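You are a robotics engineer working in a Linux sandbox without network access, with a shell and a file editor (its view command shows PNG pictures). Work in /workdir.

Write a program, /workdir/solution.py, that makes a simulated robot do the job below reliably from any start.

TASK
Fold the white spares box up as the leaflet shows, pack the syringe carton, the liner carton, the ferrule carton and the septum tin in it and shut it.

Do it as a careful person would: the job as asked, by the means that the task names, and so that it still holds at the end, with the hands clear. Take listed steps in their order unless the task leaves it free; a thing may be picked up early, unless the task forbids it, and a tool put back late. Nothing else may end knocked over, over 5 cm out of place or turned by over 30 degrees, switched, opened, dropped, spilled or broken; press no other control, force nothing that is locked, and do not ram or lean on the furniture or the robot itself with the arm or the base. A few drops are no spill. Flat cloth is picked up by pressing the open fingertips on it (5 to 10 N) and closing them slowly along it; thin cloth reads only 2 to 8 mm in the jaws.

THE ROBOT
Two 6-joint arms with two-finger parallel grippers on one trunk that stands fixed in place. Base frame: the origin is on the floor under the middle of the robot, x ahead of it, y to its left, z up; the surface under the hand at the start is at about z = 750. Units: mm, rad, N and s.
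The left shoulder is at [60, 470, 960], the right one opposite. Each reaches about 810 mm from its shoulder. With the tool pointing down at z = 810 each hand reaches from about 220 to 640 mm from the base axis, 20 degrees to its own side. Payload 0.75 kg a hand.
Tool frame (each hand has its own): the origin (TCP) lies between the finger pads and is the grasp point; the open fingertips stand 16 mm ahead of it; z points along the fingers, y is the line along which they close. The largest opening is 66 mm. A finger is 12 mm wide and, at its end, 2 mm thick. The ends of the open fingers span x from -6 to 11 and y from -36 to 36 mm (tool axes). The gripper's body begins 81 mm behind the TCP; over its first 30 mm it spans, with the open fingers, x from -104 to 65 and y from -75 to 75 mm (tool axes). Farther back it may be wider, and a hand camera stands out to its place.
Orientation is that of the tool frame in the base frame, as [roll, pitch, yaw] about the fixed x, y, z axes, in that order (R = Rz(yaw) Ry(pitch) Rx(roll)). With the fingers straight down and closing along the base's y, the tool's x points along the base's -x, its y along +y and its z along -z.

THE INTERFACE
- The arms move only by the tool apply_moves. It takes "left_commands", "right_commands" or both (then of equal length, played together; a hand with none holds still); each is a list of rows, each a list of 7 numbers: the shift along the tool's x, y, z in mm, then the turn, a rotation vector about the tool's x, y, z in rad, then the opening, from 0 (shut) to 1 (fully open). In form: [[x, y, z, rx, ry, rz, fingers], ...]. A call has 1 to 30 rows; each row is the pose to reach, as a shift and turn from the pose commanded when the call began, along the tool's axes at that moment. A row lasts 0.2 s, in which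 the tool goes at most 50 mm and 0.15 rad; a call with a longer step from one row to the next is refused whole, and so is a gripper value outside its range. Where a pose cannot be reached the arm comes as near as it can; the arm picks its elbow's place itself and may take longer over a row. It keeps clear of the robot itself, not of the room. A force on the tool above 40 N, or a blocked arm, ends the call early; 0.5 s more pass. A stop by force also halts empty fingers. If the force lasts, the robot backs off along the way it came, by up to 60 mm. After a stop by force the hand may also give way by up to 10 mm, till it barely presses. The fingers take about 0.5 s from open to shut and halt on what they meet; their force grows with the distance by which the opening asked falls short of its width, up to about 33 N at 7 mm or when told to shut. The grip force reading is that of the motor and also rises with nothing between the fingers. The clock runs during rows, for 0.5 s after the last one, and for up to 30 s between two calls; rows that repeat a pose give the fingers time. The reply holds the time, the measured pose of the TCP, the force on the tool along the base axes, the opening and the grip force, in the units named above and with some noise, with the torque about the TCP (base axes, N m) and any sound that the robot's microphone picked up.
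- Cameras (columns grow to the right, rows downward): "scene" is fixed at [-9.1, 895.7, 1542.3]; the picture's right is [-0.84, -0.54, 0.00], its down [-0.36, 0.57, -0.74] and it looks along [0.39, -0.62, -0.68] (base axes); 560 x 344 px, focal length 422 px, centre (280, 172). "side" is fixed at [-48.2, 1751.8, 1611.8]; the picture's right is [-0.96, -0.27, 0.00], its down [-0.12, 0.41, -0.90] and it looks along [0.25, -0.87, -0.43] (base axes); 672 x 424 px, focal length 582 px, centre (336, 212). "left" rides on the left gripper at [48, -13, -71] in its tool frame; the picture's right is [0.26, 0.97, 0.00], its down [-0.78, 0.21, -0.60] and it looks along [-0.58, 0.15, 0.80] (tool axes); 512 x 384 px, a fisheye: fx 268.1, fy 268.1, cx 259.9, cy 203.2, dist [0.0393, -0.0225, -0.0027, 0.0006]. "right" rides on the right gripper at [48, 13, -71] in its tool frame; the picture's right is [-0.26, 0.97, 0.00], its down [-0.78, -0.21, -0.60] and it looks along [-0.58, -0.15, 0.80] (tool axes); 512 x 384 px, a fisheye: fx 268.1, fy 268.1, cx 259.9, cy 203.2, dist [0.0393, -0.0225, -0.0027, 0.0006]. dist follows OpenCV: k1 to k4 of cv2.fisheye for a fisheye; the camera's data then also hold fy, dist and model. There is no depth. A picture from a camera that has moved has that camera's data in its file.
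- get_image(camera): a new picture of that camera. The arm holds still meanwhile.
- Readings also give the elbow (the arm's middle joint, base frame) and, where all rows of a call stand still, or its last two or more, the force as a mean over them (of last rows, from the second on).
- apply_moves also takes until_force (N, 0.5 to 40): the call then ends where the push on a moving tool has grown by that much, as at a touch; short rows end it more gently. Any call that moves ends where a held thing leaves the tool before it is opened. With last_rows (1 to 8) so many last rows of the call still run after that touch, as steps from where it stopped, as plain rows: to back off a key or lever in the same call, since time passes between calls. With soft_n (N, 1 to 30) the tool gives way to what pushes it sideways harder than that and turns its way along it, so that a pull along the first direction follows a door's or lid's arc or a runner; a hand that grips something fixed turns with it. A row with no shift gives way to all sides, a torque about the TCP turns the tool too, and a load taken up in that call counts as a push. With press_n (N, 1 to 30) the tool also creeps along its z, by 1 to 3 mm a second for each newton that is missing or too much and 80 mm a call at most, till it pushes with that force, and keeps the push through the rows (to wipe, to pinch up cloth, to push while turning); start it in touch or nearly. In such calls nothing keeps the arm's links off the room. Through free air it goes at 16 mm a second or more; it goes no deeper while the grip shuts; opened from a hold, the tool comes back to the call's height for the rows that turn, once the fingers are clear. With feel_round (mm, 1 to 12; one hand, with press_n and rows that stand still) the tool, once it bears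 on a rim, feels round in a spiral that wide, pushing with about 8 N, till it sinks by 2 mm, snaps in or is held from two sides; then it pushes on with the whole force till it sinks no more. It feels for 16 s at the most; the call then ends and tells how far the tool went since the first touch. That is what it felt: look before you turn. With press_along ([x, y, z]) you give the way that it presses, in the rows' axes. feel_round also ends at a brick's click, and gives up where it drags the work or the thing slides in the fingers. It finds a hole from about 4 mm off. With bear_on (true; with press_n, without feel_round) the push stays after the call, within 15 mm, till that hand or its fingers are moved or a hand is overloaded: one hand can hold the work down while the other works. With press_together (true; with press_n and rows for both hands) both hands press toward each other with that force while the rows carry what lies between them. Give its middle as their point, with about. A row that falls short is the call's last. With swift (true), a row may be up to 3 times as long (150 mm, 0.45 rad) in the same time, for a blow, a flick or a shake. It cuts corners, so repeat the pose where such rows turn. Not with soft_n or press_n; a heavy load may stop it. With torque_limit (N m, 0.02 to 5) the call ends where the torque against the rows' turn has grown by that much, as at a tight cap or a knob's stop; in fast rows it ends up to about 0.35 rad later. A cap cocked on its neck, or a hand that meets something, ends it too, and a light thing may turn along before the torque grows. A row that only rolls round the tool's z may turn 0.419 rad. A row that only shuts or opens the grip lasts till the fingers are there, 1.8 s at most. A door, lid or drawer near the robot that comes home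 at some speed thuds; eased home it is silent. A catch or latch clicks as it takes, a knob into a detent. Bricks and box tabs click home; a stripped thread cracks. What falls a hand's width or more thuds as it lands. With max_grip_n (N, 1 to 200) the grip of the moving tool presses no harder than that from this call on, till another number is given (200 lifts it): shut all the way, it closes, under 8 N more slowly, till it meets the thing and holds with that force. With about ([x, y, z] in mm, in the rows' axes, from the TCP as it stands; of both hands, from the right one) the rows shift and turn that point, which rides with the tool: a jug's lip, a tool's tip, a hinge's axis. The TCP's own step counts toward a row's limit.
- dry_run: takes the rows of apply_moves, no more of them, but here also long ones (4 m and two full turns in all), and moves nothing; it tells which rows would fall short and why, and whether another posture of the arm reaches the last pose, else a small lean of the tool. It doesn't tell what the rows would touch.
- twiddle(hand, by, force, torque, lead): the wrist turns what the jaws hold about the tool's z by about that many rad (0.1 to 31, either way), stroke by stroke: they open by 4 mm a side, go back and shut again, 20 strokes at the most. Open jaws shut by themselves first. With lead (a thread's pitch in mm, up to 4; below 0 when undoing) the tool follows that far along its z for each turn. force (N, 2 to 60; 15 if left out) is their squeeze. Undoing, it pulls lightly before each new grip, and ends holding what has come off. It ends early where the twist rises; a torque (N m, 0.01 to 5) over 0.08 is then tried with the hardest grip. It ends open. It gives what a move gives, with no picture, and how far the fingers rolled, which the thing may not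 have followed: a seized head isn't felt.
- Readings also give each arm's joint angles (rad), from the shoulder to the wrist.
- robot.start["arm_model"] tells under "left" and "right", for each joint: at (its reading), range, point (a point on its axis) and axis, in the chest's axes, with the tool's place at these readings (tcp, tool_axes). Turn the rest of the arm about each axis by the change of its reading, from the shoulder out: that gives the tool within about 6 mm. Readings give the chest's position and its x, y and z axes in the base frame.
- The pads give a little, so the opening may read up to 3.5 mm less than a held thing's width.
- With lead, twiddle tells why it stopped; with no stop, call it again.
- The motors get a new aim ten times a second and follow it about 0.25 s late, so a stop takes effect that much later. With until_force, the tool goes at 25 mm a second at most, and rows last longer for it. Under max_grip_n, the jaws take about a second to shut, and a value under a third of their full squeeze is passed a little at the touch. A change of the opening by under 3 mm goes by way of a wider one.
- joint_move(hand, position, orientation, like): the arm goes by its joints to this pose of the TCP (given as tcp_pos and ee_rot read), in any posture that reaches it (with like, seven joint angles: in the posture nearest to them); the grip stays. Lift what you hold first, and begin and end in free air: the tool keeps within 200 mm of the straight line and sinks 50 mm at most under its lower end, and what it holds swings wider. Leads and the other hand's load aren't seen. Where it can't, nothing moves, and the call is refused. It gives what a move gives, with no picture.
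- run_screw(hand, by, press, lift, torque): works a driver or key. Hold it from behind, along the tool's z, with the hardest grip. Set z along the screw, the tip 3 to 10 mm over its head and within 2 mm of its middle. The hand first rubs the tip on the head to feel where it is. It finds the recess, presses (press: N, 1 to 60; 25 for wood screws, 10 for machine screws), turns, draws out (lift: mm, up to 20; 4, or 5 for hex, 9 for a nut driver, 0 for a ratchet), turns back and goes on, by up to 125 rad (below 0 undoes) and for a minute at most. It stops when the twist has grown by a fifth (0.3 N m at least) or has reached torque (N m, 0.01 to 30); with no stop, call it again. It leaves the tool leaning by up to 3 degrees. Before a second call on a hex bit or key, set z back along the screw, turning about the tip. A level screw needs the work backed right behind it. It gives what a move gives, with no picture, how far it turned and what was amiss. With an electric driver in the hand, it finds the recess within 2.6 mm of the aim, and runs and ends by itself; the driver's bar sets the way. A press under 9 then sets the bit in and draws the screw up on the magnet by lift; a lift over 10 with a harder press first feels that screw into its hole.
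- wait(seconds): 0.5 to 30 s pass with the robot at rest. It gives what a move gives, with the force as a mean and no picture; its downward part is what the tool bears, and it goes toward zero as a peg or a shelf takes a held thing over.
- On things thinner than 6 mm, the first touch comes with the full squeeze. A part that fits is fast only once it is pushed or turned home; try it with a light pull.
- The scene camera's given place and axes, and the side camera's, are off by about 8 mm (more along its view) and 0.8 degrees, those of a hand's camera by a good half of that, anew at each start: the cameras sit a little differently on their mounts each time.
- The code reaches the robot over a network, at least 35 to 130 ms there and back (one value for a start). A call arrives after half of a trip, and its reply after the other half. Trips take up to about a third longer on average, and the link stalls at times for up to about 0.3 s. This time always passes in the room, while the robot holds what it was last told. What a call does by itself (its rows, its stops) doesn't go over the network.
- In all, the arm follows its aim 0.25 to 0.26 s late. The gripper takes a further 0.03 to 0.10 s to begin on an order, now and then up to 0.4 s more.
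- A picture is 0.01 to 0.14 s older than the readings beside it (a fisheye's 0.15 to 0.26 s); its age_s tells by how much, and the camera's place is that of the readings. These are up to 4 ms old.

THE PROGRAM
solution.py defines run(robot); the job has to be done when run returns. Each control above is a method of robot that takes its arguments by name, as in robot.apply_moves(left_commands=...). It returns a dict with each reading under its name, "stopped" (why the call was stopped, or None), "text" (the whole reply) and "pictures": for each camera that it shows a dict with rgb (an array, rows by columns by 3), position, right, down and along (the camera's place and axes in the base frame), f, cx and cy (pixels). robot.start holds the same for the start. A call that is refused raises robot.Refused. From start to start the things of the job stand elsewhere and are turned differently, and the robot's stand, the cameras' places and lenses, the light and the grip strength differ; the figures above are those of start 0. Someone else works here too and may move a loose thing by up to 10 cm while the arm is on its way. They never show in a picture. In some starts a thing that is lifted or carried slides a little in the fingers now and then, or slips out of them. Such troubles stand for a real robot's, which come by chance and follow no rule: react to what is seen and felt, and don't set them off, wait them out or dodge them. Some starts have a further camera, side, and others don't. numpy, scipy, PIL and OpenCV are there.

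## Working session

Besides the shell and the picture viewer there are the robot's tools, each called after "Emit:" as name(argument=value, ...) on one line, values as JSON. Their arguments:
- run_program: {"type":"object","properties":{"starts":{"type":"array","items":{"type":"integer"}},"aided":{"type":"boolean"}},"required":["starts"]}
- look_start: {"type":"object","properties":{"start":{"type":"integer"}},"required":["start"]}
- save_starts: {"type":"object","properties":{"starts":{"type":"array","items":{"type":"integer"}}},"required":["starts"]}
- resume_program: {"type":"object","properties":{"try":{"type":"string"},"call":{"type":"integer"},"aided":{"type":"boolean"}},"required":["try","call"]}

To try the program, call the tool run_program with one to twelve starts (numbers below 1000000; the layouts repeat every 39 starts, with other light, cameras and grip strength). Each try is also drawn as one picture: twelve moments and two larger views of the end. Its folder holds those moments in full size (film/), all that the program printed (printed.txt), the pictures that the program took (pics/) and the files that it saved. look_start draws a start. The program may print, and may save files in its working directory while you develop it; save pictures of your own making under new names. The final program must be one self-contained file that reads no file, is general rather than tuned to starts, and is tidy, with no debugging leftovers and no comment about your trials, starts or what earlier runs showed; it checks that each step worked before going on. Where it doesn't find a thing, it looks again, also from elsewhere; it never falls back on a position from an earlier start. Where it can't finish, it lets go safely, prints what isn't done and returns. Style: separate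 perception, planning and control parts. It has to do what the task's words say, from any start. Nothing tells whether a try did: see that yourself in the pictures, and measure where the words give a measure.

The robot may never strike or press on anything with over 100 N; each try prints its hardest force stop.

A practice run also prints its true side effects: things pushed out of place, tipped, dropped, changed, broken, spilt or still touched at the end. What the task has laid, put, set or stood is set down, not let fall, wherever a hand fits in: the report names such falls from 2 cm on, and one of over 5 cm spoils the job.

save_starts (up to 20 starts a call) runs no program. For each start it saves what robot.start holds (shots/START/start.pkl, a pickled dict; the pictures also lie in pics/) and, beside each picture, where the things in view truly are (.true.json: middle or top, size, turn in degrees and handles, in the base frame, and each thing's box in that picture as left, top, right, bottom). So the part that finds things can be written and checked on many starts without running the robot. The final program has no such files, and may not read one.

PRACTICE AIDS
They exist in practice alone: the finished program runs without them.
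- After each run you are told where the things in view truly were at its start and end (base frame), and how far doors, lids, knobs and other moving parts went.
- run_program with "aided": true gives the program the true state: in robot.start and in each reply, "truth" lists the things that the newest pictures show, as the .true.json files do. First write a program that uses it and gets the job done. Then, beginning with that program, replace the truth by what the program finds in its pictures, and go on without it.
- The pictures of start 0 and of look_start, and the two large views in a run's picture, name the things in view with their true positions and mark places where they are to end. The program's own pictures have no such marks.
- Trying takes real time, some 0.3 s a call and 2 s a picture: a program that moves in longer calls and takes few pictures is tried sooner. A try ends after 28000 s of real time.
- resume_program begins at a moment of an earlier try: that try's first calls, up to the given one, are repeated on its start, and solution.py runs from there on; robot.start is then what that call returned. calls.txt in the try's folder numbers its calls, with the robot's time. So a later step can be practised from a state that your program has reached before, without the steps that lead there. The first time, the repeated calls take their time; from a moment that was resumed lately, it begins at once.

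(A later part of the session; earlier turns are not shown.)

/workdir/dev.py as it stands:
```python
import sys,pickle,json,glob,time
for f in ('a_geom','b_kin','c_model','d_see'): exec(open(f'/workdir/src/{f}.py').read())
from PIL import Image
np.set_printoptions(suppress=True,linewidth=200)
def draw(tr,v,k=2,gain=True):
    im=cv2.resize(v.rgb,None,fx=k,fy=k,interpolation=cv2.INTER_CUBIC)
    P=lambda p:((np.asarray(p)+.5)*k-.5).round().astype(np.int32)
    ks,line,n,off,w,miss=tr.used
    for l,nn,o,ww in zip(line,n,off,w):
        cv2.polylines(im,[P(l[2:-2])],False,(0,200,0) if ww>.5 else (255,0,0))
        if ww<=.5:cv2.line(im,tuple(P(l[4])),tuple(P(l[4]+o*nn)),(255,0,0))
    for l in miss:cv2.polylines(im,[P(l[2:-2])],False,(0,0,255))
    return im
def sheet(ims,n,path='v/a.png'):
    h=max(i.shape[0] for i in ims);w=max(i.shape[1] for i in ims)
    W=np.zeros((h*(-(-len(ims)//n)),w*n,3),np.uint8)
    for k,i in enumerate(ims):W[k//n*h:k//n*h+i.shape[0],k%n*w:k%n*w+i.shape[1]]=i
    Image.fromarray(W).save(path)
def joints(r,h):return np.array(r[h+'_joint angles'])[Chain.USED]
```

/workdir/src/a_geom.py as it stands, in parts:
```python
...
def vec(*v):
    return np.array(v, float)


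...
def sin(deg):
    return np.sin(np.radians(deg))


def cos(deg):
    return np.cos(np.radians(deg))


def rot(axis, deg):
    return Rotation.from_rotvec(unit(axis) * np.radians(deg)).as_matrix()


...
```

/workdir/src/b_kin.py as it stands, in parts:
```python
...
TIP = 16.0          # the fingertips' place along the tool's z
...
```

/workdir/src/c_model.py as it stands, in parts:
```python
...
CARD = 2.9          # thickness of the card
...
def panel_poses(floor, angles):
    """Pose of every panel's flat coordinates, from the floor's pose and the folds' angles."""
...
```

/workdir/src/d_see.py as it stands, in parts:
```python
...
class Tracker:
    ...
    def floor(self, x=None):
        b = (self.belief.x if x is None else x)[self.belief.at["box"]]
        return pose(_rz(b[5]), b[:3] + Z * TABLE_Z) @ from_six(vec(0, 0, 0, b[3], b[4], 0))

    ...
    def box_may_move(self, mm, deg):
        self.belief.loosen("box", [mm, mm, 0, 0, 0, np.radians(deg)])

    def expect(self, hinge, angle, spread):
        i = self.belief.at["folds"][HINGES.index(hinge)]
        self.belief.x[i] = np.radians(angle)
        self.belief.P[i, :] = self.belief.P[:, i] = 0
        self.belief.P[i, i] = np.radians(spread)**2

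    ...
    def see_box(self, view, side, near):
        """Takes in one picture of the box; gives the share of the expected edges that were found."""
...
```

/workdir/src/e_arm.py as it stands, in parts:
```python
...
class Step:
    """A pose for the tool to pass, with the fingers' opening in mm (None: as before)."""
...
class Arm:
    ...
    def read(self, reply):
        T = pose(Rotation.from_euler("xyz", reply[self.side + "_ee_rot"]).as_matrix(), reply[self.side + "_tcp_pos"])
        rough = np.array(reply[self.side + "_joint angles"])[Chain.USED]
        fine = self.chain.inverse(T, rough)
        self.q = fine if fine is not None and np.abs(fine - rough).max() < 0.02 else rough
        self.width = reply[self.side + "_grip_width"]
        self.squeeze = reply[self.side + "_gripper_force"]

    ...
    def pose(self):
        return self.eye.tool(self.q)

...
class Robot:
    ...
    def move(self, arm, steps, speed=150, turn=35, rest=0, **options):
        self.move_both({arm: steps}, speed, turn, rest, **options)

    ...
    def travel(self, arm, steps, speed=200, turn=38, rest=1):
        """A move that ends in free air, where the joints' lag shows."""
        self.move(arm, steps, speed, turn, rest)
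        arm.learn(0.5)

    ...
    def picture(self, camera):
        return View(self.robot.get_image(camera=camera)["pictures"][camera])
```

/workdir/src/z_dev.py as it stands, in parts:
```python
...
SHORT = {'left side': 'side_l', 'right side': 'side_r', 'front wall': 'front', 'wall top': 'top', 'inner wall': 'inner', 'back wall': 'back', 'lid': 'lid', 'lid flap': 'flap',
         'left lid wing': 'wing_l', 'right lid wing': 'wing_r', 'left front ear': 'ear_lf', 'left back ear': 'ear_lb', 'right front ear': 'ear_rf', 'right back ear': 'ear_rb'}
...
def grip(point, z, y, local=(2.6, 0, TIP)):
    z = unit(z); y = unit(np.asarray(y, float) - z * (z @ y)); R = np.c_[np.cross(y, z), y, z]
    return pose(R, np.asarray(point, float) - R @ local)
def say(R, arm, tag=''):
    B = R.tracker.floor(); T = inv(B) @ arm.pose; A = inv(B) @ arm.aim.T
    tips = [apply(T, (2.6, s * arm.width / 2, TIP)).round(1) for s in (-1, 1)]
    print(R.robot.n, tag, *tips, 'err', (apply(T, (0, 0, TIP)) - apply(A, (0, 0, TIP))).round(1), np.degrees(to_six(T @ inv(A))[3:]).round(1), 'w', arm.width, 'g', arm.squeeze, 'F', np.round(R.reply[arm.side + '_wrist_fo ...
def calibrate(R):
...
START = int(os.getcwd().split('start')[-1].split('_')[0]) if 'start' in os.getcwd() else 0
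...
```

```bash
cd /workdir && for s in 17 56; do sed -n '9,$p' runs/009_start$s/more.txt | sed 's/err \[[^]]*\] \[[^]]*\]//; s/box \[[^]]*\]//' | cut -c1-170; done
```

```text
14  [-152.3    0.1    1.6] [-86.4  -0.4   4.7]  w 65.9 g 0.3 F [-1.  2. 22.] | [490, 296, 751] y0 t0 
16  [-139.2   -0.7    1.8] [-90.4  -0.8   4.3]  w 48.9 g 9.2 F [-12.   4.  19.] | [495, 296, 751] y0 t0 
17  [-124.5   -0.6   38.8] [-88.1  -0.6   6.6]  w 48.6 g 8.7 F [-12.   4.  11.] | [495, 296, 751] y0 t0 side_l=44
18  [-124.5   -0.6   38.8] [-88.1  -0.6   6.6]  w 48.6 g 8.7 F [-12.   4.  11.] | [495, 296, 751] y0 t0 side_l=44
19  [-132.5   -0.2   50.2] [-84.1  -0.    6.1]  w 65.5 g 0.0 F [ 2. -1. -5.] | [498, 297, 752] y1 t0 side_l=17 front=0
22 LOOK 0.92 est 19.8 true 17.2  [-140.2    0.4  101.4] [-74.7  -0.2 101.1]  w 65.5 g 0.1 F [12. -5. -4.] | [498, 297, 752] y1 t0 side_l=17 front=0
TROUBLE stopped in row 3 (left hand): the force on the tool passed its limit at 51 N (the readings are from after the stop); the commanded pose is now the measured one
14  [-151.1   -0.5    1.9] [-85.2  -0.2   5.4]  w 66.0 g 0.2 F [-0.  2. 29.] | [490, 296, 751] y0 t0 
16  [-140.1   -0.7    2.1] [-91.   -0.8   4.6]  w 49.2 g 9.7 F [-13.   4.  19.] | [493, 295, 751] y0 t0 
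17  [-123.8   -1.1   38.8] [-87.3  -1.2   6.5]  w 48.8 g 8.3 F [-11.   3.  11.] | [495, 295, 751] y0 t0 side_l=44
18  [-123.8   -1.1   38.8] [-87.3  -1.2   6.5]  w 48.8 g 8.3 F [-11.   3.  11.] | [495, 295, 751] y0 t0 side_l=44
19  [-131.3    0.1   50.6] [-82.1   0.4   6.6]  w 66.0 g 0.0 F [14. -5. -7.] | [499, 295, 751] y0 t0 side_l=17
22 LOOK 0.84 est 19.8 true 17.1  [-141.8    0.9   99. ] [-75.8   0.7  99.1]  w 66.0 g 0.1 F [11. -6. -2.] | [499, 295, 751] y0 t0 side_l=17
25  [-140.9    0.8    3.2] [-119.7    0.4   24.2]  w 29.8 g 0.0 F [-18.   6.  16.] | [499, 295, 751] y0 t0 side_l=17
26  [-119.6    2.5   22.9] [-98.3   2.1  44. ]  w 30.0 g 0.0 F [-2. -0. -9.] | [511, 297, 758] y1 t3 side_l=17
27  [-113.    -0.2   29.4] [-111.4   -0.2   31.1]  w 2.3 g 33.2 F [ 3.  1. 11.] | [509, 295, 751] y1 t0 side_l=41 side_r=1
28 fold 135 [-68.7   0.5  32.5] [-67.3   0.5  31.1]  w 2.0 g 32.7 F [-12.   4.  12.] | [492, 293, 751] y0 t0 ear_lf=-0 side_l=135 ear_lb=-0 side_r=1
29  [-68.7   0.5  32.5] [-67.3   0.5  31.1]  w 2.0 g 32.7 F [-12.   4.  12.] | [492, 293, 751] y0 t0 ear_lf=-1 side_l=135 ear_lb=-1 side_r=1
30  [-95.    0.9  52.2] [-50.2   1.7   5.1]  w 65.0 g 0.0 F [-14.   5.  11.] | [497, 294, 751] y0 t0 ear_lf=-1 side_l=93 ear_lb=-1 side_r=1
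33 LOOK 0.90 est 68.7 true 68.4  [-144.1    5.7   99.3] [-78.2   4.2  99. ]  w 66.0 g 0.0 F [13. -5. -2.] | [509, 294, 752] y2 t0 ear_lf=-1 side_l=68 ear_lb=-1 side_r=1
34  [-144.1    5.7   99.3] [-78.2   4.2  99. ]  w 66.0 g 0.0 F [13. -5. -2.] | [509, 294, 752] y2 t0 ear_lf=-1 side_l=68 ear_lb=-1 side_r=1
37  [-105.5   -0.    30. ] [-103.6   -0.    30.8]  w 2.1 g 33.3 F [-8.  5.  3.] | [506, 293, 751] y2 t0 ear_lf=-1 side_l=68 ear_lb=-1 side_r=1
38 fold 135 [-71.7   0.8  24.7] [-70.2   0.8  23.2]  w 2.1 g 33.1 F [-20.   5.   6.] | [507, 293, 751] y1 t0 ear_lf=-1 side_l=135 front=0 ear_lb=-1 ear_rf=1 side_r=1
39  [-71.7   0.8  24.7] [-70.2   0.8  23.2]  w 2.1 g 33.1 F [-20.   5.   6.] | [507, 293, 751] y1 t0 ear_lf=-1 side_l=135 front=0 ear_lb=-1 ear_rf=1 side_r=1
40  [-93.3  -0.2  51.9] [-48.3   0.1   5.3]  w 64.8 g 0.1 F [-14.   3.   9.] | [517, 294, 751] y2 t0 ear_lf=-1 side_l=82 ear_lb=-1 ear_rf=1 side_r=1
43 LOOK 0.51 est 76.2 true 72.2  [-144.3   -9.1   99.4] [-78.2  -6.5  99.2]  w 66.1 g 0.0 F [13. -5. -3.] | [522, 295, 752] y2 t0 ear_lf=-1 side_l=72 ear_lb=-1 side_r=1
44  [-144.3   -9.1   99.4] [-78.2  -6.5  99.2]  w 66.1 g 0.0 F [13. -5. -3.] | [522, 295, 752] y2 t0 ear_lf=-1 side_l=72 ear_lb=-1 side_r=1
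```

```bash
cd /workdir && cat > exp/e5.py <<'EOF'
def experiment(R):
    sys.stdout = open('more.txt', 'w', buffering=1)
    calibrate(R); tr, L = R.tracker, R.left
    def go(T, w=None, d=0, tag='', free=False, quiet=False, **k):
        Ts = T if isinstance(T, list) else [T]
        (R.travel if free else R.move)(L, [Step(pose(None,-Z*d) @ B @ t, w) for t in Ts], **k)
        if not quiet: say(R, L, tag)
    def now(h='side_l'): return R.robot.truth[[k for k in SHORT if SHORT[k] == h][0]][1]['now']
    def look(p=(-100, 0, 110), mm=8):
        R.travel(L, [Step(B @ grip(p, -Z, X), 66)]); tr.box_may_move(mm, 2)
        v = R.picture('left')
        for h in ('side_l', 'ear_lf'): tr.expect(h, now(h), 1.5)
        s = tr.see_box(v, 'left', L.q); say(R, L, f'LOOK {s:.2f} true {now():.1f} {now("ear_lf"):.1f}')
        return tr.floor()
    B = tr.floor()
    def pinch(xin, w, roll):
        return grip((xin, 0, CARD), rot(Y, roll) @ -Z, X, (2.6, w / 2, TIP))
    d, w, r0 = 3.0, 46, -2.8
    go(pinch(-86, 66, -2.5), 66, -25, free=True, quiet=True)
    go(pinch(-86, 66, -2.5), 66, -10, free=True, speed=40, quiet=True)
    go(pinch(-86, 66, r0), 66, d, rest=1, speed=20)
    go(pinch(-86, 60, r0), 60, d, rest=1, quiet=True)
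    go(pinch(-86, 57, r0), w, d, rest=3, quiet=True)
    go([pinch(-86, 57, r) for r in (10, 20, 30, 42)], w, d, rest=1, turn=25)
    go(pinch(-86, 57, 42), 66, d - 8, rest=2, quiet=True)
    go(grip((-100, 0, 100), rot(Y, 30) @ -Z, X), 66, quiet=True)
    B = look()
    H = vec(-91.5, 0, CARD / 2)
    def along(th, r, tool, off=0, w=0, y=0):
        u, n = vec(-cos(th), 0, sin(th)), vec(sin(th), 0, cos(th))
        return grip(H + r * u + off * n + y * Y, (cos(tool), 0, -sin(tool)), (sin(tool), 0, cos(tool)), (2.6, -w / 2, TIP))
    def take():
        a = now(); t = float(np.clip(a, 45, 135))
        if a < 40:
            go(along(5, 70, t, 0, 30), 30, -15, free=True, quiet=True)
            go(along(5, 65, t, 0, 30), 30, free=True, speed=60, quiet=True)
            go(along(7, 44, t, 0, 30), 30, speed=60)
            go(along(25, 38, t, 0, 30), 30, speed=60, quiet=True)
            go(along(45, 33, t), 0, speed=30, rest=3)
        else:
            go(along(a, 90, t), 24, free=True, quiet=True)
            go(along(a, 33, t), 24, speed=60, quiet=True)
            go(along(a, 33, t), 0, rest=3, quiet=True)
        return t
    def fold(t, A, tag=''):
        go([along(x, 33, x) for x in np.linspace(t, A, 8)[1:]], 0, rest=1, tag=f'fold {A} {tag}')
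    def leave(A):
        go(along(A, 33, A), 24, rest=2)
        go(along(A, 90, A), 24, quiet=True)
    t = take(); fold(t, 135)
    if V == 0:      # creep, repeats
        R.robot.wait(seconds=30); fold(135, 70); leave(70); B = look()
        t = take()
        for k in range(3): fold(t, 135); fold(135, 85); t = 85
        fold(85, 75); leave(75); B = look()
        R.robot.wait(seconds=30); say(R, L)
    if V == 1:      # stiffness against weight
        fold(135, 70); leave(70); B = look()
        t = take()
        for th, up in ((t, 10), (t, 30), (t + 10, 40), (t + 25, 50)):
            go(along(th, 33, th), 0, -up, rest=3, speed=40, quiet=True); R.picture('scene'); say(R, L, f'lift {th} {up}')
        go(along(t, 33, t), 0, 0, rest=2, speed=40); leave(t); B = look(mm=15)
    if V == 2:      # flat crease
        def top(th, r, tilt, w):
            u, n = vec(-cos(th), 0, sin(th)), vec(sin(th), 0, cos(th))
            return grip(H + r * u - n * CARD / 2, (cos(tilt), 0, -sin(tilt)), (sin(tilt), 0, cos(tilt)), (2.6, -w / 2, TIP))
        R.move(L, [Step(B @ top(135, 33, a, w), w) for a, w in ((130, 10), (120, 25), (105, 45), (95, 60))], rest=1); say(R, L)
        for th in (150, 160, 168, 175):
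            go(top(th, 33, 88, 60), 60, rest=1, speed=30, tag=f'press {th}')
        R.picture('left')
        go([top(th, 33, 88, 60) for th in (160, 140, 120, 100, 80)], 60, speed=40)
        go(top(80, 90, 88, 60), 60, quiet=True); B = look(mm=12)
        R.robot.wait(seconds=10); say(R, L)
    if V == 3:      # ear on the standing side
        fold(135, 70); leave(70); B = look()
        a = now()
        def ear(e, r):
            P = panel_poses(np.eye(4), {'side_l': a, 'ear_lf': e})['ear_lf']
            return P @ grip((-91.5 - r, -113, CARD / 2), X, Z)
        go(ear(0, 90), 24, free=True, quiet=True); go(ear(0, 30), 24, speed=60, quiet=True); go(ear(0, 30), 0, rest=3)
        for e in (10, 25, 45, 70, 100, 130):
            go([ear(x, 30) for x in (e - 10, e - 5, e)], 0, rest=1, tag=f'ear {e}')
        go(ear(130, 30), 24, rest=2); go(ear(130, 90), 24); B = look(mm=15)
EOF
./mk e5; cat > show <<'EOF'
#!/bin/bash
# show RUN START [first line]
for s in ${2//,/ }; do echo "== $s"; sed -n "${3:-9},\$p" /workdir/runs/$1_start$s/more.txt | sed 's/err \[[^]]*\] \[[^]]*\]//; s/box \[[^]]*\]//; s/  */ /g; s/[a-z_]*=-\?[01] //g; s/[a-z_]*=-\?[01]$//' | cut -c1-${W:-170}; done
EOF
chmod +x show
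```

```text
ok
```

Emit:
run_program(starts=[17,56,95,134], aided=true)

```text
start 17: the program ran to its end; ended at 149 s after 48 calls; force stops 0; side effects: none; picture: runs/010_start17/film.png
truly, at the start (base frame, mm): white spares box middle [490.0, 296.0, 751.0], turned 0.0 degrees; syringe carton middle [456.0, -182.0, 764.0], turned 156.0 degrees; white spares box inside top [490.0, 297.0, 753.0], turned 0.0 degrees; liner carton middle [500.0, -115.0, 763.0], turned 151.0 degrees; ferrule carton middle [565.0, -53.0, 763.0], turned 158.0 degrees; septum tin middle [487.0, -15.0, 764.0], turned 154.0 degrees; white spares box left side middle [372.0, 296.0, 751.0], turned to 0.0 degrees (shut 90.0, open 0.0); white spares box left front ear middle [372.0, 188.0, 751.0], turned to -0.0 degrees (shut 90.0, open 0.0); white spares box left back ear middle [372.0, 403.0, 751.0], turned to 0.0 degrees (shut 90.0, open 0.0); white spares box front wall middle [490.0, 187.0, 751.0], turned to -0.0 degrees (shut 90.0, open 0.0); white spares box back wall middle [490.0, 404.0, 751.0], turned to -0.0 degrees (shut 90.0, open 0.0); white spares box wall top middle [490.0, 158.0, 751.0], turned to -0.0 degrees (shut 90.0, open 0.0); white spares box inner wall middle [490.0, 128.0, 751.0], turned to -0.0 degrees (shut 90.0, open 0.0); white spares box right side middle [608.0, 296.0, 751.0], turned to 0.0 degrees (shut 90.0, open 0.0); grey picking tray middle [494.0, -103.0, 756.0], turned 154.0 degrees; white spares box right front ear middle [608.0, 188.0, 751.0], turned to -0.0 degrees (shut 90.0, open 0.0)
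truly, at the end (base frame, mm): white spares box middle [507.0, 292.0, 752.0], turned 2.0 degrees; syringe carton middle [456.0, -182.0, 764.0], turned 156.0 degrees; white spares box inside top [507.0, 294.0, 753.0], turned 2.0 degrees; liner carton middle [500.0, -115.0, 763.0], turned 151.0 degrees; ferrule carton middle [565.0, -53.0, 763.0], turned 158.0 degrees; septum tin middle [487.0, -15.0, 764.0], turned 154.0 degrees; white spares box left side middle [409.0, 289.0, 777.0], turned to 74.8 degrees (shut 90.0, open 0.0); white spares box left back ear middle [405.0, 397.0, 777.0], turned to -1.2 degrees (shut 90.0, open 0.0); white spares box left front ear middle [412.0, 182.0, 777.0], turned to -1.2 degrees (shut 90.0, open 0.0); white spares box back wall middle [504.0, 401.0, 752.0], turned to -0.2 degrees (shut 90.0, open 0.0); white spares box front wall middle [511.0, 184.0, 752.0], turned to 0.4 degrees (shut 90.0, open 0.0); white spares box wall top middle [512.0, 154.0, 752.0], turned to -0.0 degrees (shut 90.0, open 0.0); white spares box inner wall middle [513.0, 125.0, 752.0], turned to -0.0 degrees (shut 90.0, open 0.0); white spares box left lid wing middle [393.0, 503.0, 752.0], turned to 0.1 degrees (shut 90.0, open 0.0); white spares box right side middle [625.0, 296.0, 752.0], turned to 0.9 degrees (shut 90.0, open 0.0); white spares box lid middle [500.0, 504.0, 751.0], turned to 0.1 degrees (shut 90.0, open 0.0)
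truly, parts that move: white spares box left side turns from 90 (shut) to 0 (open) degrees: 0 at the start, 0 to 136.5 on the way, 74.8 at the end; white spares box left front ear turns from 90 (shut) to 0 (open) degrees: -0 at the start, -2.8 to 0.2 on the way, -1.2 at the end; white spares box left back ear turns from 90 (shut) to 0 (open) degrees: 0 at the start, -2.9 to 0.2 on the way, -1.2 at the end; white spares box front wall turns from 90 (shut) to 0 (open) degrees: -0 at the start, -0 to 0.4 on the way, 0.4 at the end; white spares box back wall turns from 90 (shut) to 0 (open) degrees: -0 at the start, -0.6 to 0.1 on the way, -0.2 at the end; white spares box wall top turns from 90 (shut) to 0 (open) degrees: -0 at the start, -0 to -0 on the way, -0 at the end; white spares box inner wall turns from 90 (shut) to 0 (open) degrees: -0 at the start, -0 to -0 on the way, -0 at the end; white spares box right side turns from 90 (shut) to 0 (open) degrees: 0 at the start, 0 to 1 on the way, 0.9 at the end

start 56: the program ran to its end; ended at 74 s after 48 calls; force stops 0; side effects: none; picture: runs/010_start56/film.png
truly, at the start (base frame, mm): white spares box middle [490.0, 296.0, 751.0], turned 0.0 degrees; syringe carton middle [456.0, -182.0, 764.0], turned 156.0 degrees; white spares box inside top [490.0, 298.0, 753.0], turned 0.0 degrees; liner carton middle [500.0, -115.0, 763.0], turned 151.0 degrees; ferrule carton middle [565.0, -53.0, 763.0], turned 158.0 degrees; septum tin middle [487.0, -15.0, 764.0], turned 154.0 degrees; white spares box left front ear middle [372.0, 188.0, 751.0], turned to -0.0 degrees (shut 90.0, open 0.0); white spares box left side middle [372.0, 296.0, 751.0], turned to 0.0 degrees (shut 90.0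, open 0.0); white spares box front wall middle [490.0, 188.0, 751.0], turned to -0.0 degrees (shut 90.0, open 0.0); white spares box wall top middle [490.0, 158.0, 751.0], turned to -0.0 degrees (shut 90.0, open 0.0); white spares box inner wall middle [490.0, 128.0, 751.0], turned to -0.0 degrees (shut 90.0, open 0.0); white spares box left back ear middle [372.0, 403.0, 751.0], turned to 0.0 degrees (shut 90.0, open 0.0); white spares box right front ear middle [608.0, 188.0, 751.0], turned to -0.0 degrees (shut 90.0, open 0.0); white spares box back wall middle [490.0, 404.0, 751.0], turned to -0.0 degrees (shut 90.0, open 0.0); white spares box right side middle [608.0, 296.0, 751.0], turned to 0.0 degrees (shut 90.0, open 0.0); grey picking tray middle [494.0, -103.0, 756.0], turned 154.0 degrees
truly, at the end (base frame, mm): white spares box middle [504.0, 295.0, 751.0], turned 2.0 degrees; syringe carton middle [456.0, -182.0, 764.0], turned 156.0 degrees; white spares box inside top [504.0, 297.0, 753.0], turned 2.0 degrees; liner carton middle [500.0, -115.0, 763.0], turned 151.0 degrees; ferrule carton middle [565.0, -53.0, 763.0], turned 158.0 degrees; septum tin middle [487.0, -15.0, 764.0], turned 154.0 degrees; white spares box left side middle [403.0, 292.0, 776.0], turned to 68.5 degrees (shut 90.0, open 0.0); white spares box left front ear middle [406.0, 185.0, 776.0], turned to -0.4 degrees (shut 90.0, open 0.0); white spares box left back ear middle [400.0, 400.0, 776.0], turned to -0.5 degrees (shut 90.0, open 0.0); white spares box front wall middle [507.0, 187.0, 752.0], turned to 0.1 degrees (shut 90.0, open 0.0); white spares box back wall middle [501.0, 403.0, 752.0], turned to 0.0 degrees (shut 90.0, open 0.0); white spares box wall top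 middle [508.0, 157.0, 752.0], turned to -0.0 degrees (shut 90.0, open 0.0); white spares box inner wall middle [509.0, 128.0, 752.0], turned to -0.0 degrees (shut 90.0, open 0.0); white spares box left lid wing middle [391.0, 507.0, 752.0], turned to 0.1 degrees (shut 90.0, open 0.0); white spares box right side middle [622.0, 299.0, 752.0], turned to 0.9 degrees (shut 90.0, open 0.0); white spares box lid middle [498.0, 506.0, 752.0], turned to -0.0 degrees (shut 90.0, open 0.0)
truly, parts that move: white spares box left front ear turns from 90 (shut) to 0 (open) degrees: -0 at the start, -0.4 to 0.4 on the way, -0.4 at the end; white spares box left side turns from 90 (shut) to 0 (open) degrees: 0 at the start, 0 to 134.7 on the way, 68.5 at the end; white spares box front wall turns from 90 (shut) to 0 (open) degrees: -0 at the start, -0 to 0.5 on the way, 0.1 at the end; white spares box wall top turns from 90 (shut) to 0 (open) degrees: -0 at the start, -0 to -0 on the way, -0 at the end; white spares box inner wall turns from 90 (shut) to 0 (open) degrees: -0 at the start, -0 to -0 on the way, -0 at the end; white spares box left back ear turns from 90 (shut) to 0 (open) degrees: 0 at the start, -0.5 to 0.4 on the way, -0.5 at the end; white spares box right front ear turns from 90 (shut) to 0 (open) degrees: -0 at the start, -0 to 0.4 on the way, 0.4 at the end; white spares box back wall turns from 90 (shut) to 0 (open) degrees: -0 at the start, -0.7 to 0.1 on the way, 0 at the end

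start 95: the program ran to its end; ended at 66 s after 38 calls; force stops 0; side effects: none; picture: runs/010_start95/film.png
truly, at the start (base frame, mm): white spares box middle [490.0, 296.0, 751.0], turned 0.0 degrees; syringe carton middle [456.0, -182.0, 764.0], turned 156.0 degrees; white spares box inside top [490.0, 297.0, 753.0], turned 0.0 degrees; liner carton middle [500.0, -115.0, 763.0], turned 151.0 degrees; ferrule carton middle [565.0, -53.0, 763.0], turned 158.0 degrees; septum tin middle [487.0, -15.0, 764.0], turned 154.0 degrees; white spares box left side middle [372.0, 296.0, 751.0], turned to 0.0 degrees (shut 90.0, open 0.0); white spares box left front ear middle [372.0, 188.0, 751.0], turned to -0.0 degrees (shut 90.0, open 0.0); white spares box left back ear middle [372.0, 403.0, 751.0], turned to 0.0 degrees (shut 90.0, open 0.0); white spares box front wall middle [490.0, 187.0, 751.0], turned to -0.0 degrees (shut 90.0, open 0.0); white spares box wall top middle [490.0, 158.0, 751.0], turned to -0.0 degrees (shut 90.0, open 0.0); white spares box back wall middle [490.0, 404.0, 751.0], turned to -0.0 degrees (shut 90.0, open 0.0); microfibre cloth middle [412.0, -512.0, 753.0], its own corners [[314.0, -410.0, 753.0], [309.0, -604.0, 753.0], [504.0, -611.0, 753.0], [510.0, -416.0, 754.0]], 100% lying open; white spares box inner wall middle [490.0, 128.0, 751.0], turned to -0.0 degrees (shut 90.0, open 0.0); white spares box right side middle [608.0, 296.0, 751.0], turned to 0.0 degrees (shut 90.0, open 0.0); white spares box right front ear middle [608.0, 188.0, 751.0], turned to -0.0 degrees (shut 90.0, open 0.0)
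truly, at the end (base frame, mm): white spares box middle [501.0, 297.0, 751.0], turned 1.0 degrees; syringe carton middle [456.0, -182.0, 764.0], turned 156.0 degrees; white spares box inside top [501.0, 299.0, 753.0], turned 1.0 degrees; liner carton middle [500.0, -115.0, 763.0], turned 151.0 degrees; ferrule carton middle [565.0, -53.0, 763.0], turned 158.0 degrees; septum tin middle [487.0, -15.0, 764.0], turned 154.0 degrees; white spares box left side middle [383.0, 295.0, 752.0], turned to 0.0 degrees (shut 90.0, open 0.0); white spares box left front ear middle [385.0, 187.0, 752.0], turned to 0.4 degrees (shut 90.0, open 0.0); white spares box left back ear middle [381.0, 402.0, 752.0], turned to 0.3 degrees (shut 90.0, open 0.0); white spares box front wall middle [503.0, 189.0, 752.0], turned to 0.2 degrees (shut 90.0, open 0.0); white spares box back wall middle [499.0, 405.0, 751.0], turned to 0.0 degrees (shut 90.0, open 0.0); white spares box wall top middle [503.0, 159.0, 752.0], turned to -0.0 degrees (shut 90.0, open 0.0); white spares box inner wall middle [504.0, 129.0, 752.0], turned to -0.0 degrees (shut 90.0, open 0.0); white spares box left lid wing middle [390.0, 510.0, 752.0], turned to 0.1 degrees (shut 90.0, open 0.0); white spares box right side middle [619.0, 299.0, 752.0], turned to 0.0 degrees (shut 90.0, open 0.0); white spares box lid middle [497.0, 508.0, 751.0], turned to -0.0 degrees (shut 90.0, open 0.0)
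truly, parts that move: white spares box left side turns from 90 (shut) to 0 (open) degrees: 0 at the start, 0 to 0.2 on the way, 0 at the end; white spares box left front ear turns from 90 (shut) to 0 (open) degrees: -0 at the start, -0 to 0.4 on the way, 0.4 at the end; white spares box left back ear turns from 90 (shut) to 0 (open) degrees: 0 at the start, 0 to 0.3 on the way, 0.3 at the end; white spares box front wall turns from 90 (shut) to 0 (open) degrees: -0 at the start, -0 to 0.2 on the way, 0.2 at the end; white spares box wall top turns from 90 (shut) to 0 (open) degrees: -0 at the start, -0 to -0 on the way, -0 at the end; white spares box back wall turns from 90 (shut) to 0 (open) degrees: -0 at the start, -0 to -0 on the way, 0 at the end; white spares box inner wall turns from 90 (shut) to 0 (open) degrees: -0 at the start, -0 to -0 on the way, -0 at the end; white spares box right side turns from 90 (shut) to 0 (open) degrees: 0 at the start, 0 to 0 on the way, 0 at the end

start 134: the program ran to its end; ended at 56 s after 33 calls; force stops 0; side effects: none; picture: runs/010_start134/film.png
truly, at the start (base frame, mm): white spares box middle [490.0, 296.0, 751.0], turned 0.0 degrees; syringe carton middle [456.0, -182.0, 764.0], turned 156.0 degrees; white spares box inside top [490.0, 298.0, 753.0], turned 0.0 degrees; liner carton middle [500.0, -115.0, 763.0], turned 151.0 degrees; ferrule carton middle [565.0, -53.0, 763.0], turned 158.0 degrees; septum tin middle [487.0, -15.0, 764.0], turned 154.0 degrees; white spares box left front ear middle [372.0, 188.0, 751.0], turned to -0.0 degrees (shut 90.0, open 0.0); white spares box left side middle [372.0, 296.0, 751.0], turned to 0.0 degrees (shut 90.0, open 0.0); white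 spares box front wall middle [490.0, 188.0, 751.0], turned to -0.0 degrees (shut 90.0, open 0.0); white spares box wall top middle [490.0, 158.0, 751.0], turned to -0.0 degrees (shut 90.0, open 0.0); white spares box inner wall middle [490.0, 128.0, 751.0], turned to -0.0 degrees (shut 90.0, open 0.0); white spares box left back ear middle [372.0, 403.0, 751.0], turned to 0.0 degrees (shut 90.0, open 0.0); white spares box back wall middle [490.0, 404.0, 751.0], turned to -0.0 degrees (shut 90.0, open 0.0); white spares box right front ear middle [608.0, 188.0, 751.0], turned to -0.0 degrees (shut 90.0, open 0.0); white spares box right side middle [608.0, 296.0, 751.0], turned to 0.0 degrees (shut 90.0, open 0.0); white spares box right back ear middle [608.0, 404.0, 751.0], turned to 0.0 degrees (shut 90.0, open 0.0)
truly, at the end (base frame, mm): white spares box middle [502.0, 295.0, 752.0], turned 0.0 degrees; syringe carton middle [456.0, -182.0, 764.0], turned 156.0 degrees; white spares box inside top [502.0, 297.0, 753.0], turned 0.0 degrees; liner carton middle [500.0, -115.0, 763.0], turned 151.0 degrees; ferrule carton middle [565.0, -53.0, 763.0], turned 158.0 degrees; septum tin middle [487.0, -15.0, 764.0], turned 154.0 degrees; white spares box left front ear middle [384.0, 187.0, 752.0], turned to 0.4 degrees (shut 90.0, open 0.0); white spares box left side middle [384.0, 295.0, 752.0], turned to 0.0 degrees (shut 90.0, open 0.0); white spares box front wall middle [502.0, 187.0, 752.0], turned to 0.4 degrees (shut 90.0, open 0.0); white spares box wall top middle [502.0, 157.0, 752.0], turned to -0.0 degrees (shut 90.0, open 0.0); white spares box inner wall middle [503.0, 128.0, 752.0], turned to -0.0 degrees (shut 90.0, open 0.0); white spares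 box left back ear middle [384.0, 402.0, 752.0], turned to 0.1 degrees (shut 90.0, open 0.0); white spares box back wall middle [502.0, 403.0, 752.0], turned to -0.0 degrees (shut 90.0, open 0.0); white spares box right front ear middle [620.0, 188.0, 752.0], turned to 0.1 degrees (shut 90.0, open 0.0); white spares box right side middle [620.0, 295.0, 752.0], turned to 0.0 degrees (shut 90.0, open 0.0); white spares box left lid wing middle [394.0, 509.0, 752.0], turned to 0.0 degrees (shut 90.0, open 0.0)
truly, parts that move: white spares box left front ear turns from 90 (shut) to 0 (open) degrees: -0 at the start, -0 to 0.4 on the way, 0.4 at the end; white spares box left side turns from 90 (shut) to 0 (open) degrees: 0 at the start, 0 to 0.7 on the way, 0 at the end; white spares box front wall turns from 90 (shut) to 0 (open) degrees: -0 at the start, -0 to 0.4 on the way, 0.4 at the end; white spares box wall top turns from 90 (shut) to 0 (open) degrees: -0 at the start, -0 to -0 on the way, -0 at the end; white spares box inner wall turns from 90 (shut) to 0 (open) degrees: -0 at the start, -0 to -0 on the way, -0 at the end; white spares box left back ear turns from 90 (shut) to 0 (open) degrees: 0 at the start, 0 to 0.1 on the way, 0.1 at the end; white spares box back wall turns from 90 (shut) to 0 (open) degrees: -0 at the start, -0 to 0.1 on the way, -0 at the end; white spares box right front ear turns from 90 (shut) to 0 (open) degrees: -0 at the start, -0 to 0.1 on the way, 0.1 at the end
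```

```bash
cd /workdir && ./show 010 17,56,95,134 12
```

```text
== 17
24 [-136.7 1.7 5.6] [-115.6 1.4 26.5] w 29.7 g 0.1 F [-5. 4. 6.] | [499, 296, 752] y1 t0 side_l=17
26 [-113.9 -1.1 27.6] [-111.9 -1.1 29.6] w 2.8 g 32.9 F [-7. 6. 13.] | [509, 296, 751] y2 t0 side_l=39 
27 fold 135 [-67.3 -0.5 31.9] [-66.2 -0.5 30.8] w 1.6 g 32.5 F [-10. 3. 15.] | [494, 294, 751] y1 t0 side_l=135 
29 fold 70 [-99.6 -3.1 41.1] [-98.1 -3.1 41.7] w 1.6 g 32.7 F [ 4. -2. 5.] | [507, 294, 752] y2 t0 side_l=69 
30 [-111.8 -3. 36. ] [-89.5 -2.8 44.6] w 23.9 g 0.0 F [ 2. -1. 1.] | [507, 294, 751] y2 t0 side_l=69 
33 LOOK 0.94 true 68.7 -1.2 [-144.7 5.4 105.8] [-79.2 4.3 105.1] w 65.5 g 0.0 F [-11. 4. -1.] | [507, 294, 751] y2 t0 side_l=69 
37 fold 135 [-69.1 1. 25.5] [-67.9 1. 24.2] w 1.8 g 33.0 F [-17. 4. 8.] | [507, 294, 751] y2 t0 side_l=135 
38 fold 85 [-94.4 -0.6 34.7] [-92.7 -0.6 34.8] w 1.8 g 33.1 F [12. -5. -5.] | [507, 293, 752] y2 t0 side_l=85 
39 fold 135 [-69.1 0.7 25.6] [-67.8 0.7 24.4] w 1.8 g 32.8 F [-17. 5. 8.] | [507, 293, 751] y2 t0 side_l=134 
40 fold 85 [-96. -0.5 34.7] [-94.2 -0.5 34.9] w 1.8 g 33.4 F [11. -5. -6.] | [506, 293, 752] y2 t0 side_l=85 
41 fold 135 [-68.5 0.3 25.9] [-67.3 0.3 24.6] w 1.8 g 34.0 F [-17. 5. 8.] | [507, 293, 751] y2 t0 side_l=135 
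42 fold 85 [-95.1 -0.5 35.1] [-93.3 -0.6 35.2] w 1.8 g 33.0 F [12. -5. -5.] | [507, 293, 752] y2 t0 side_l=84 
43 fold 75 [-100.2 -1.5 33.8] [-98.5 -1.5 34.3] w 1.8 g 32.7 F [10. -6. -5.] | [507, 292, 752] y2 t0 side_l=75 
44 [-111. -1.5 30.4] [-88.1 -1.6 36.7] w 23.7 g 0.0 F [ 7. -5. -8.] | [507, 292, 752] y2 t0 side_l=75 
47 LOOK 0.87 true 74.8 -1.2 [-134.9 2.3 110. ] [-68.9 2.1 109.4] w 66.0 g 0.0 F [-11. 5. -0.] | [507, 292, 752] y2 t0 side_l=75 
48 [-134.9 2.3 110. ] [-68.9 2.1 109.4] w 66.0 g 0.0 F [-11. 5. -0.] | [507, 292, 752] y2 t0 side_l=75 
== 56
24 [-136.9 0.2 5.3] [-115.4 0.1 26.7] w 30.3 g 0.1 F [-6. 5. 6.] | [498, 296, 752] y0 t0 side_l=17 
26 [-113.9 -0.5 27.4] [-112. -0.5 29.3] w 2.7 g 32.9 F [-4. 6. 8.] | [508, 295, 751] y1 t0 side_l=38 
27 fold 135 [-66.3 0.1 32.1] [-65.1 0.1 31. ] w 1.6 g 33.0 F [-10. 3. 15.] | [494, 294, 751] y0 t0 side_l=135 
28 fold 70 [-100.3 -2.2 40.9] [-98.8 -2.2 41.5] w 1.6 g 33.3 F [ 3. -5. 7.] | [505, 294, 751] y1 t0 side_l=69 
29 [-113. -1.5 35.1] [-90.8 -1.4 43.5] w 23.8 g 0.2 F [ 2. -1. 1.] | [505, 294, 751] y1 t0 side_l=69 
32 LOOK 0.88 true 68.7 -0.4 [-140.6 6.3 108.2] [-74.7 5.3 107.8] w 65.9 g 0.1 F [-11. 4. -0.] | [505, 294, 751] y1 t0 side_l=69 
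37 lift 68.7 10 [-105.1 1.4 41.5] [-103.6 1.4 42. ] w 1.6 g 32.7 F [ 1. -1. -10.] | [502, 295, 757] y1 t2 side_l=66 
39 lift 68.7 30 [-105.2 2.4 60.2] [-103.7 2.4 60.8] w 1.6 g 33.1 F [-0. -0. -9.] | [501, 296, 768] y2 t7 side_l=62 
41 lift 78.7 40 [-101.6 0.9 73.1] [-100. 0.9 73.4] w 1.6 g 33.0 F [-10. 5. 1.] | [500, 294, 775] y1 t10 side_l=68 
43 lift 93.7 50 [-92.3 1.1 83.5] [-90.7 1.1 83.4] w 1.6 g 32.6 F [-10. 4. 0.] | [500, 293, 781] y1 t12 side_l=81 
44 [-103.3 0.7 32.4] [-101.8 0.7 32.9] w 1.6 g 33.0 F [ 2. -1. 8.] | [504, 295, 751] y2 t0 side_l=68 
45 [-114.8 0.5 27.1] [-92.6 0.5 35.7] w 23.8 g 0.1 F [ 2. -0. 4.] | [504, 295, 751] y2 t0 side_l=68 
48 LOOK 0.92 true 68.5 -0.4 [-134.3 1.2 110.1] [-68.2 0.4 109.8] w 66.1 g 0.0 F [-11. 4. -0.] | [504, 295, 751] y2 t0 side_l=68 
== 95
24 [-136.9 1.3 7.4] [-115.4 1.6 28.8] w 30.4 g 0.0 F [-6. 4. 6.] | [501, 297, 751] y1 t0 
26 [-114.4 0.2 25.3] [-114.4 0.2 25.3] w 0.0 g 23.8 F [-5. 3. 7.] | [501, 297, 751] y1 t0 
27 fold 135 [-69.9 0. 23. ] [-69.9 0. 23. ] w 0.0 g 23.3 F [-19. 6. 4.] | [501, 297, 751] y1 t0 
28 [-70.5 -3.9 25.3] [-10.7 -4.4 19.7] w 60.1 g 0.1 F [14. -5. -5.] | [501, 297, 751] y1 t0 
29 press 150 [-64.4 -3.2 19.3] [-4.3 -3.7 21. ] w 60.1 g 0.1 F [13. -4. -6.] | [501, 297, 751] y1 t0 
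30 press 160 [-62.6 -3.7 11.9] [-2.6 -3.8 13.8] w 60.1 g 0.0 F [-10. 4. 4.] | [501, 297, 751] y1 t0 
31 press 168 [-60.7 -3.2 8. ] [-0.7 -3.1 9.7] w 60.1 g 0.0 F [-10. 4. 4.] | [501, 297, 751] y1 t0 
32 press 175 [-60. -2.7 5.1] [ 0.1 -2.7 6.8] w 60.1 g 0.1 F [-7. 2. 5.] | [501, 297, 751] y1 t0 
34 [-99. -4.4 34.1] [-38.9 -4.7 36.2] w 60.1 g 0.1 F [11. -6. -5.] | [501, 297, 751] y1 t0 
37 LOOK 0.83 true 0.0 0.4 [-132.2 -1.9 110.4] [-66.4 -2.8 110.4] w 65.8 g 0.0 F [11. -5. -4.] | [501, 297, 751] y1 t0 
38 [-132.2 -1.9 110.4] [-66.4 -2.8 110.4] w 65.8 g 0.0 F [11. -5. -4.] | [501, 297, 751] y1 t0 
== 134
24 [-134.9 0.4 7.5] [-114. 0.3 28.4] w 29.6 g 0.0 F [-6. 4. 5.] | [502, 295, 752] y0 t0 
26 [-114.4 0.3 25.1] [-114.4 0.3 25.1] w 0.0 g 26.2 F [-5. 6. 7.] | [502, 295, 752] y0 t0 
27 fold 135 [-69.2 0.9 23. ] [-69.2 0.9 23. ] w 0.0 g 26.0 F [-19. 6. 4.] | [502, 295, 752] y0 t0 
28 fold 70 [-103.7 0.8 31.6] [-103.7 0.8 31.6] w 0.0 g 26.1 F [ 9. -5. -7.] | [502, 295, 752] y0 t0 
29 [-115.2 0.8 27.6] [-92.8 0.6 35.7] w 23.9 g 0.1 F [ 8. -5. -7.] | [502, 295, 752] y0 t0 
32 LOOK 0.92 true 0.0 0.4 [-133.7 1.1 109.4] [-68.1 1.1 109.1] w 65.6 g 0.1 F [-11. 5. 0.] | [502, 295, 752] y0 t0 
TROUBLE left hand out of reach, approached as far as the arm can: row 11 (row 11: the arm would meet the robot's body; short by 13.0 mm and 0.122 rad)
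```

```bash
cd /workdir && for s in 17 56 95 134; do sed -n '9,11p' runs/010_start$s/more.txt | cut -c1-190; done; python3 - <<'EOF'
exec(open('dev.py').read())
log=pickle.load(open('runs/010_start95/log.pkl','rb'))
for i in range(12,19):
    m,a,r=log[i]
    t={x['name']:x for x in r.get('truth',[])}
    print(i,m,r.get('left_tcp_pos'),r.get('left_grip_width'),r.get('left_gripper_force'),r.get('left_wrist_force'),t.get('white spares box',{}).get('centre'),t.get('white spares box left side',{}).get('now'))
log=pickle.load(open('runs/010_start56/log.pkl','rb'))
for i in (37,39,41,43):
    m,a,r=log[i]
    print(i,{x['name'][17:]:x.get('now',x.get('tilt')) for x in r['truth'] if 'white' in x['name']})
EOF
```

```text
14  [-151.3   -0.5    1.6] [-85.4  -0.8   4.9] err [ 0.6 -0.7  5. ] [-0.3 -0.1 -0.3] w 65.9 g 0.0 F [ 0.  0. 19.] | [490, 296, 751] y0 t0 
17  [-124.4   -0.7   38.9] [-88.   -1.    6.4] err [ 1.  -0.9  3.7] [-0.3 -0.3 -0.1] w 48.7 g 6.8 F [-13.   4.  10.] | [495, 296, 751] y0 t0 side_l=44
21 LOOK 0.91 true 17.1 0.2 [-141.9    1.2  110.9] [-76.3   0.6 110.6] err [0.2 0.1 0.6] [-0.1  0.3  0.1] w 65.6 g 0.1 F [12. -5. -3.] | [499, 296, 752] y1 t0 side_l=17
14  [-151.9   -0.6    2. ] [-86.   -0.8   5.4] err [ 0.  -0.7  5.4] [-0.1 -0.1 -0.1] w 66.0 g 0.2 F [-0.  0. 28.] | [490, 296, 751] y0 t0 
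17  [-123.4   -1.3   39. ] [-87.2  -1.4   6.8] err [ 1.9 -1.4  3.9] [-0.2 -0.3 -0. ] w 48.4 g 9.5 F [-12.   3.  11.] | [495, 295, 751] y0 t0 side_l=44
21 LOOK 0.91 true 17.0 0.4 [-141.3    0.7  108.9] [-76.    0.8 108.4] err [-0.1  0.8 -1.4] [0.1 0.4 0.3] w 65.3 g 0.1 F [12. -5. -4.] | [498, 296, 752] y0 t0 side_l=17 front=0
14  [-152.1   -1.     1.2] [-86.   -1.4   4.4] err [-0.1 -1.2  4.5] [-0.1 -0.  -0.4] w 66.2 g 0.1 F [ 2.  1. 24.] | [490, 296, 751] y0 t0 
17  [-124.8   -0.8   35.1] [-90.9  -0.6   4.8] err [-0.7 -0.7  1. ] [-0.  -0.2  0.3] w 45.4 g 0.1 F [-14.   4.   7.] | [495, 297, 751] y1 t0 
21 LOOK 0.90 true 0.0 0.4 [-144.6    1.5  110.2] [-78.9   0.3 110.1] err [-0.6  0.2  0.1] [-0.1  0.1 -0.1] w 65.7 g 0.1 F [13. -5. -2.] | [501, 297, 751] y1 t0 
14  [-152.3   -0.9    1.6] [-86.3  -1.1   4.6] err [-0.3 -1.   4.8] [-0.1  0.2 -0.2] w 66.1 g 0.1 F [ 0. -1. 22.] | [490, 296, 751] y0 t0 
17  [-123.2   -1.    35.7] [-89.1  -1.3   5.6] err [ 1.  -1.2  1.7] [-0.5 -0.5  0. ] w 45.5 g 0.0 F [-12.   3.   5.] | [497, 295, 751] y0 t0 
21 LOOK 0.91 true 0.0 0.4 [-146.4    1.   109.6] [-80.4   1.1 109.3] err [-0.7  0.6 -0.6] [-0.2  0.3  0. ] w 66.0 g 0.2 F [13. -5. -1.] | [502, 295, 752] y0 t0 
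12 apply_moves [368.8, 297.4, 791.5] 66.2 0.1 [10.3, -4.0, -6.7] [490.0, 296.0, 751.0] 0.0
13 apply_moves [369.7, 294.8, 779.0] 66.2 0.2 [2.0, -0.2, 4.9] [490.0, 296.0, 751.0] 0.0
14 apply_moves [369.1, 294.0, 768.9] 66.2 0.1 [1.7, 0.9, 24.0] [490.0, 296.0, 751.0] 0.0
15 apply_moves [367.1, 294.3, 768.5] 61.6 5.2 [-18.2, 5.2, 20.9] [490.0, 296.0, 751.0] 0.0
16 apply_moves [372.2, 294.4, 768.6] 47.9 7.6 [-13.5, 4.3, 15.1] [493.0, 296.0, 751.0] 0.2
17 apply_moves [392.8, 288.9, 782.2] 45.4 0.1 [-14.2, 3.5, 6.9] [495.0, 297.0, 751.0] 0.0
18 apply_moves [392.1, 289.3, 789.8] 65.7 0.1 [5.7, -3.0, -5.6] [501.0, 297.0, 751.0] 0.0
37 {'': 2, 'inside': None, 'left side': 66.2, 'left front ear': -0.4, 'left back ear': -0.5, 'front wall': 0.1, 'back wall': -0.2, 'wall top': -0.0, 'inner wall': -0.0, 'left lid wing': 0.1, 'right side': 0.9, 'lid': 0.0}
39 {'': 7, 'inside': None, 'left side': 62.0, 'left front ear': -0.4, 'left back ear': -0.5, 'front wall': 0.1, 'back wall': -0.7, 'wall top': -0.0, 'inner wall': -0.0, 'left lid wing': 0.1, 'right side': 0.9, 'lid': 0.0}
41 {'': 10, 'inside': None, 'left side': 68.5, 'left front ear': -0.4, 'left back ear': -0.5, 'front wall': 0.1, 'back wall': -0.5, 'wall top': -0.0, 'inner wall': -0.0, 'left lid wing': 0.1, 'right side': 0.9, 'lid': -0.1}
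43 {'': 12, 'inside': None, 'left side': 81.2, 'left front ear': -0.4, 'left back ear': -0.5, 'front wall': 0.1, 'back wall': -0.4, 'wall top': -0.0, 'inner wall': -0.0, 'left lid wing': 0.1, 'right side': 0.9, 'lid': -0.1}
```

```bash
cd /workdir && python3 - <<'EOF'
s=open('exp/e5.py').read()
a=s.index("    d, w, r0 = 3.0"); b=s.index("    H = vec(-91.5")
s=s[:a]+'''    d, r0 = 4.0, -3.0
    for attempt in range(3):
        go(pinch(-81, 66, -2.5), 66, -25, free=True, quiet=True)
        go(pinch(-81, 66, -2.5), 66, -10, free=True, speed=40, quiet=True)
        go(pinch(-81, 66, r0), 66, d, rest=1, speed=20, quiet=True)
        go(pinch(-81, 62, r0), 54, d, rest=3)
        R.move(L, [Step(pose(None, -Z * d) @ B @ pinch(-81, 62, r), 54 - 0.15 * r) for r in (10, 20, 30, 42)], rest=1, turn=25); say(R, L)
        go(pinch(-81, 62, 42), 66, d - 8, rest=2, quiet=True)
        go(grip((-100, 0, 100), rot(Y, 30) @ -Z, X), 66, quiet=True)
        B = look()
        if now() > 10: break
'''+s[b:]
s=s.replace('''        R.robot.wait(seconds=30); fold(135, 70); leave(70); B = look()
        t = take()
        for k in range(3): fold(t, 135); fold(135, 85); t = 85
        fold(85, 75); leave(75); B = look()
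''','''        def slow():
            R.move(L, [Step(B @ along(x, 33, x, w=0), 0) for x in (130, 120, 110, 100)]); go(along(100, 33, 100), 14, rest=2)
            go([along(x, 33, x, w=0) for x in (90, 80, 70, 66)], 14, turn=15, rest=2, tag='slow')
            go(along(68, 90, 68), 14, quiet=True)
        slow(); B = look()
        t = take(); fold(t, 135)
        R.robot.wait(seconds=30); slow(); B = look()
        t = take()
        for k in range(4): fold(t, 135); fold(135, 60); t = 60
        fold(60, 135); slow(); B = look()
''')
s=s.replace("((t, 10), (t, 30), (t + 10, 40), (t + 25, 50))","((t, 30), (t, 50), (t, 70), (t, 90), (t, 120), (t, 150), (t + 20, 150), (t + 40, 150), (t + 20, 150), (t, 150))")
s=s.replace("go(along(t, 33, t), 0, 0, rest=2, speed=40); leave(t); B = look(mm=15)","go(along(t, 33, t), 0, 0, rest=2, speed=40); go(along(t, 33, t), 50, rest=2); go(along(t, 90, t), 50); B = look(mm=15)")
open('exp/e5.py','w').write(s)
EOF
./mk e5
```

```text
ok
```

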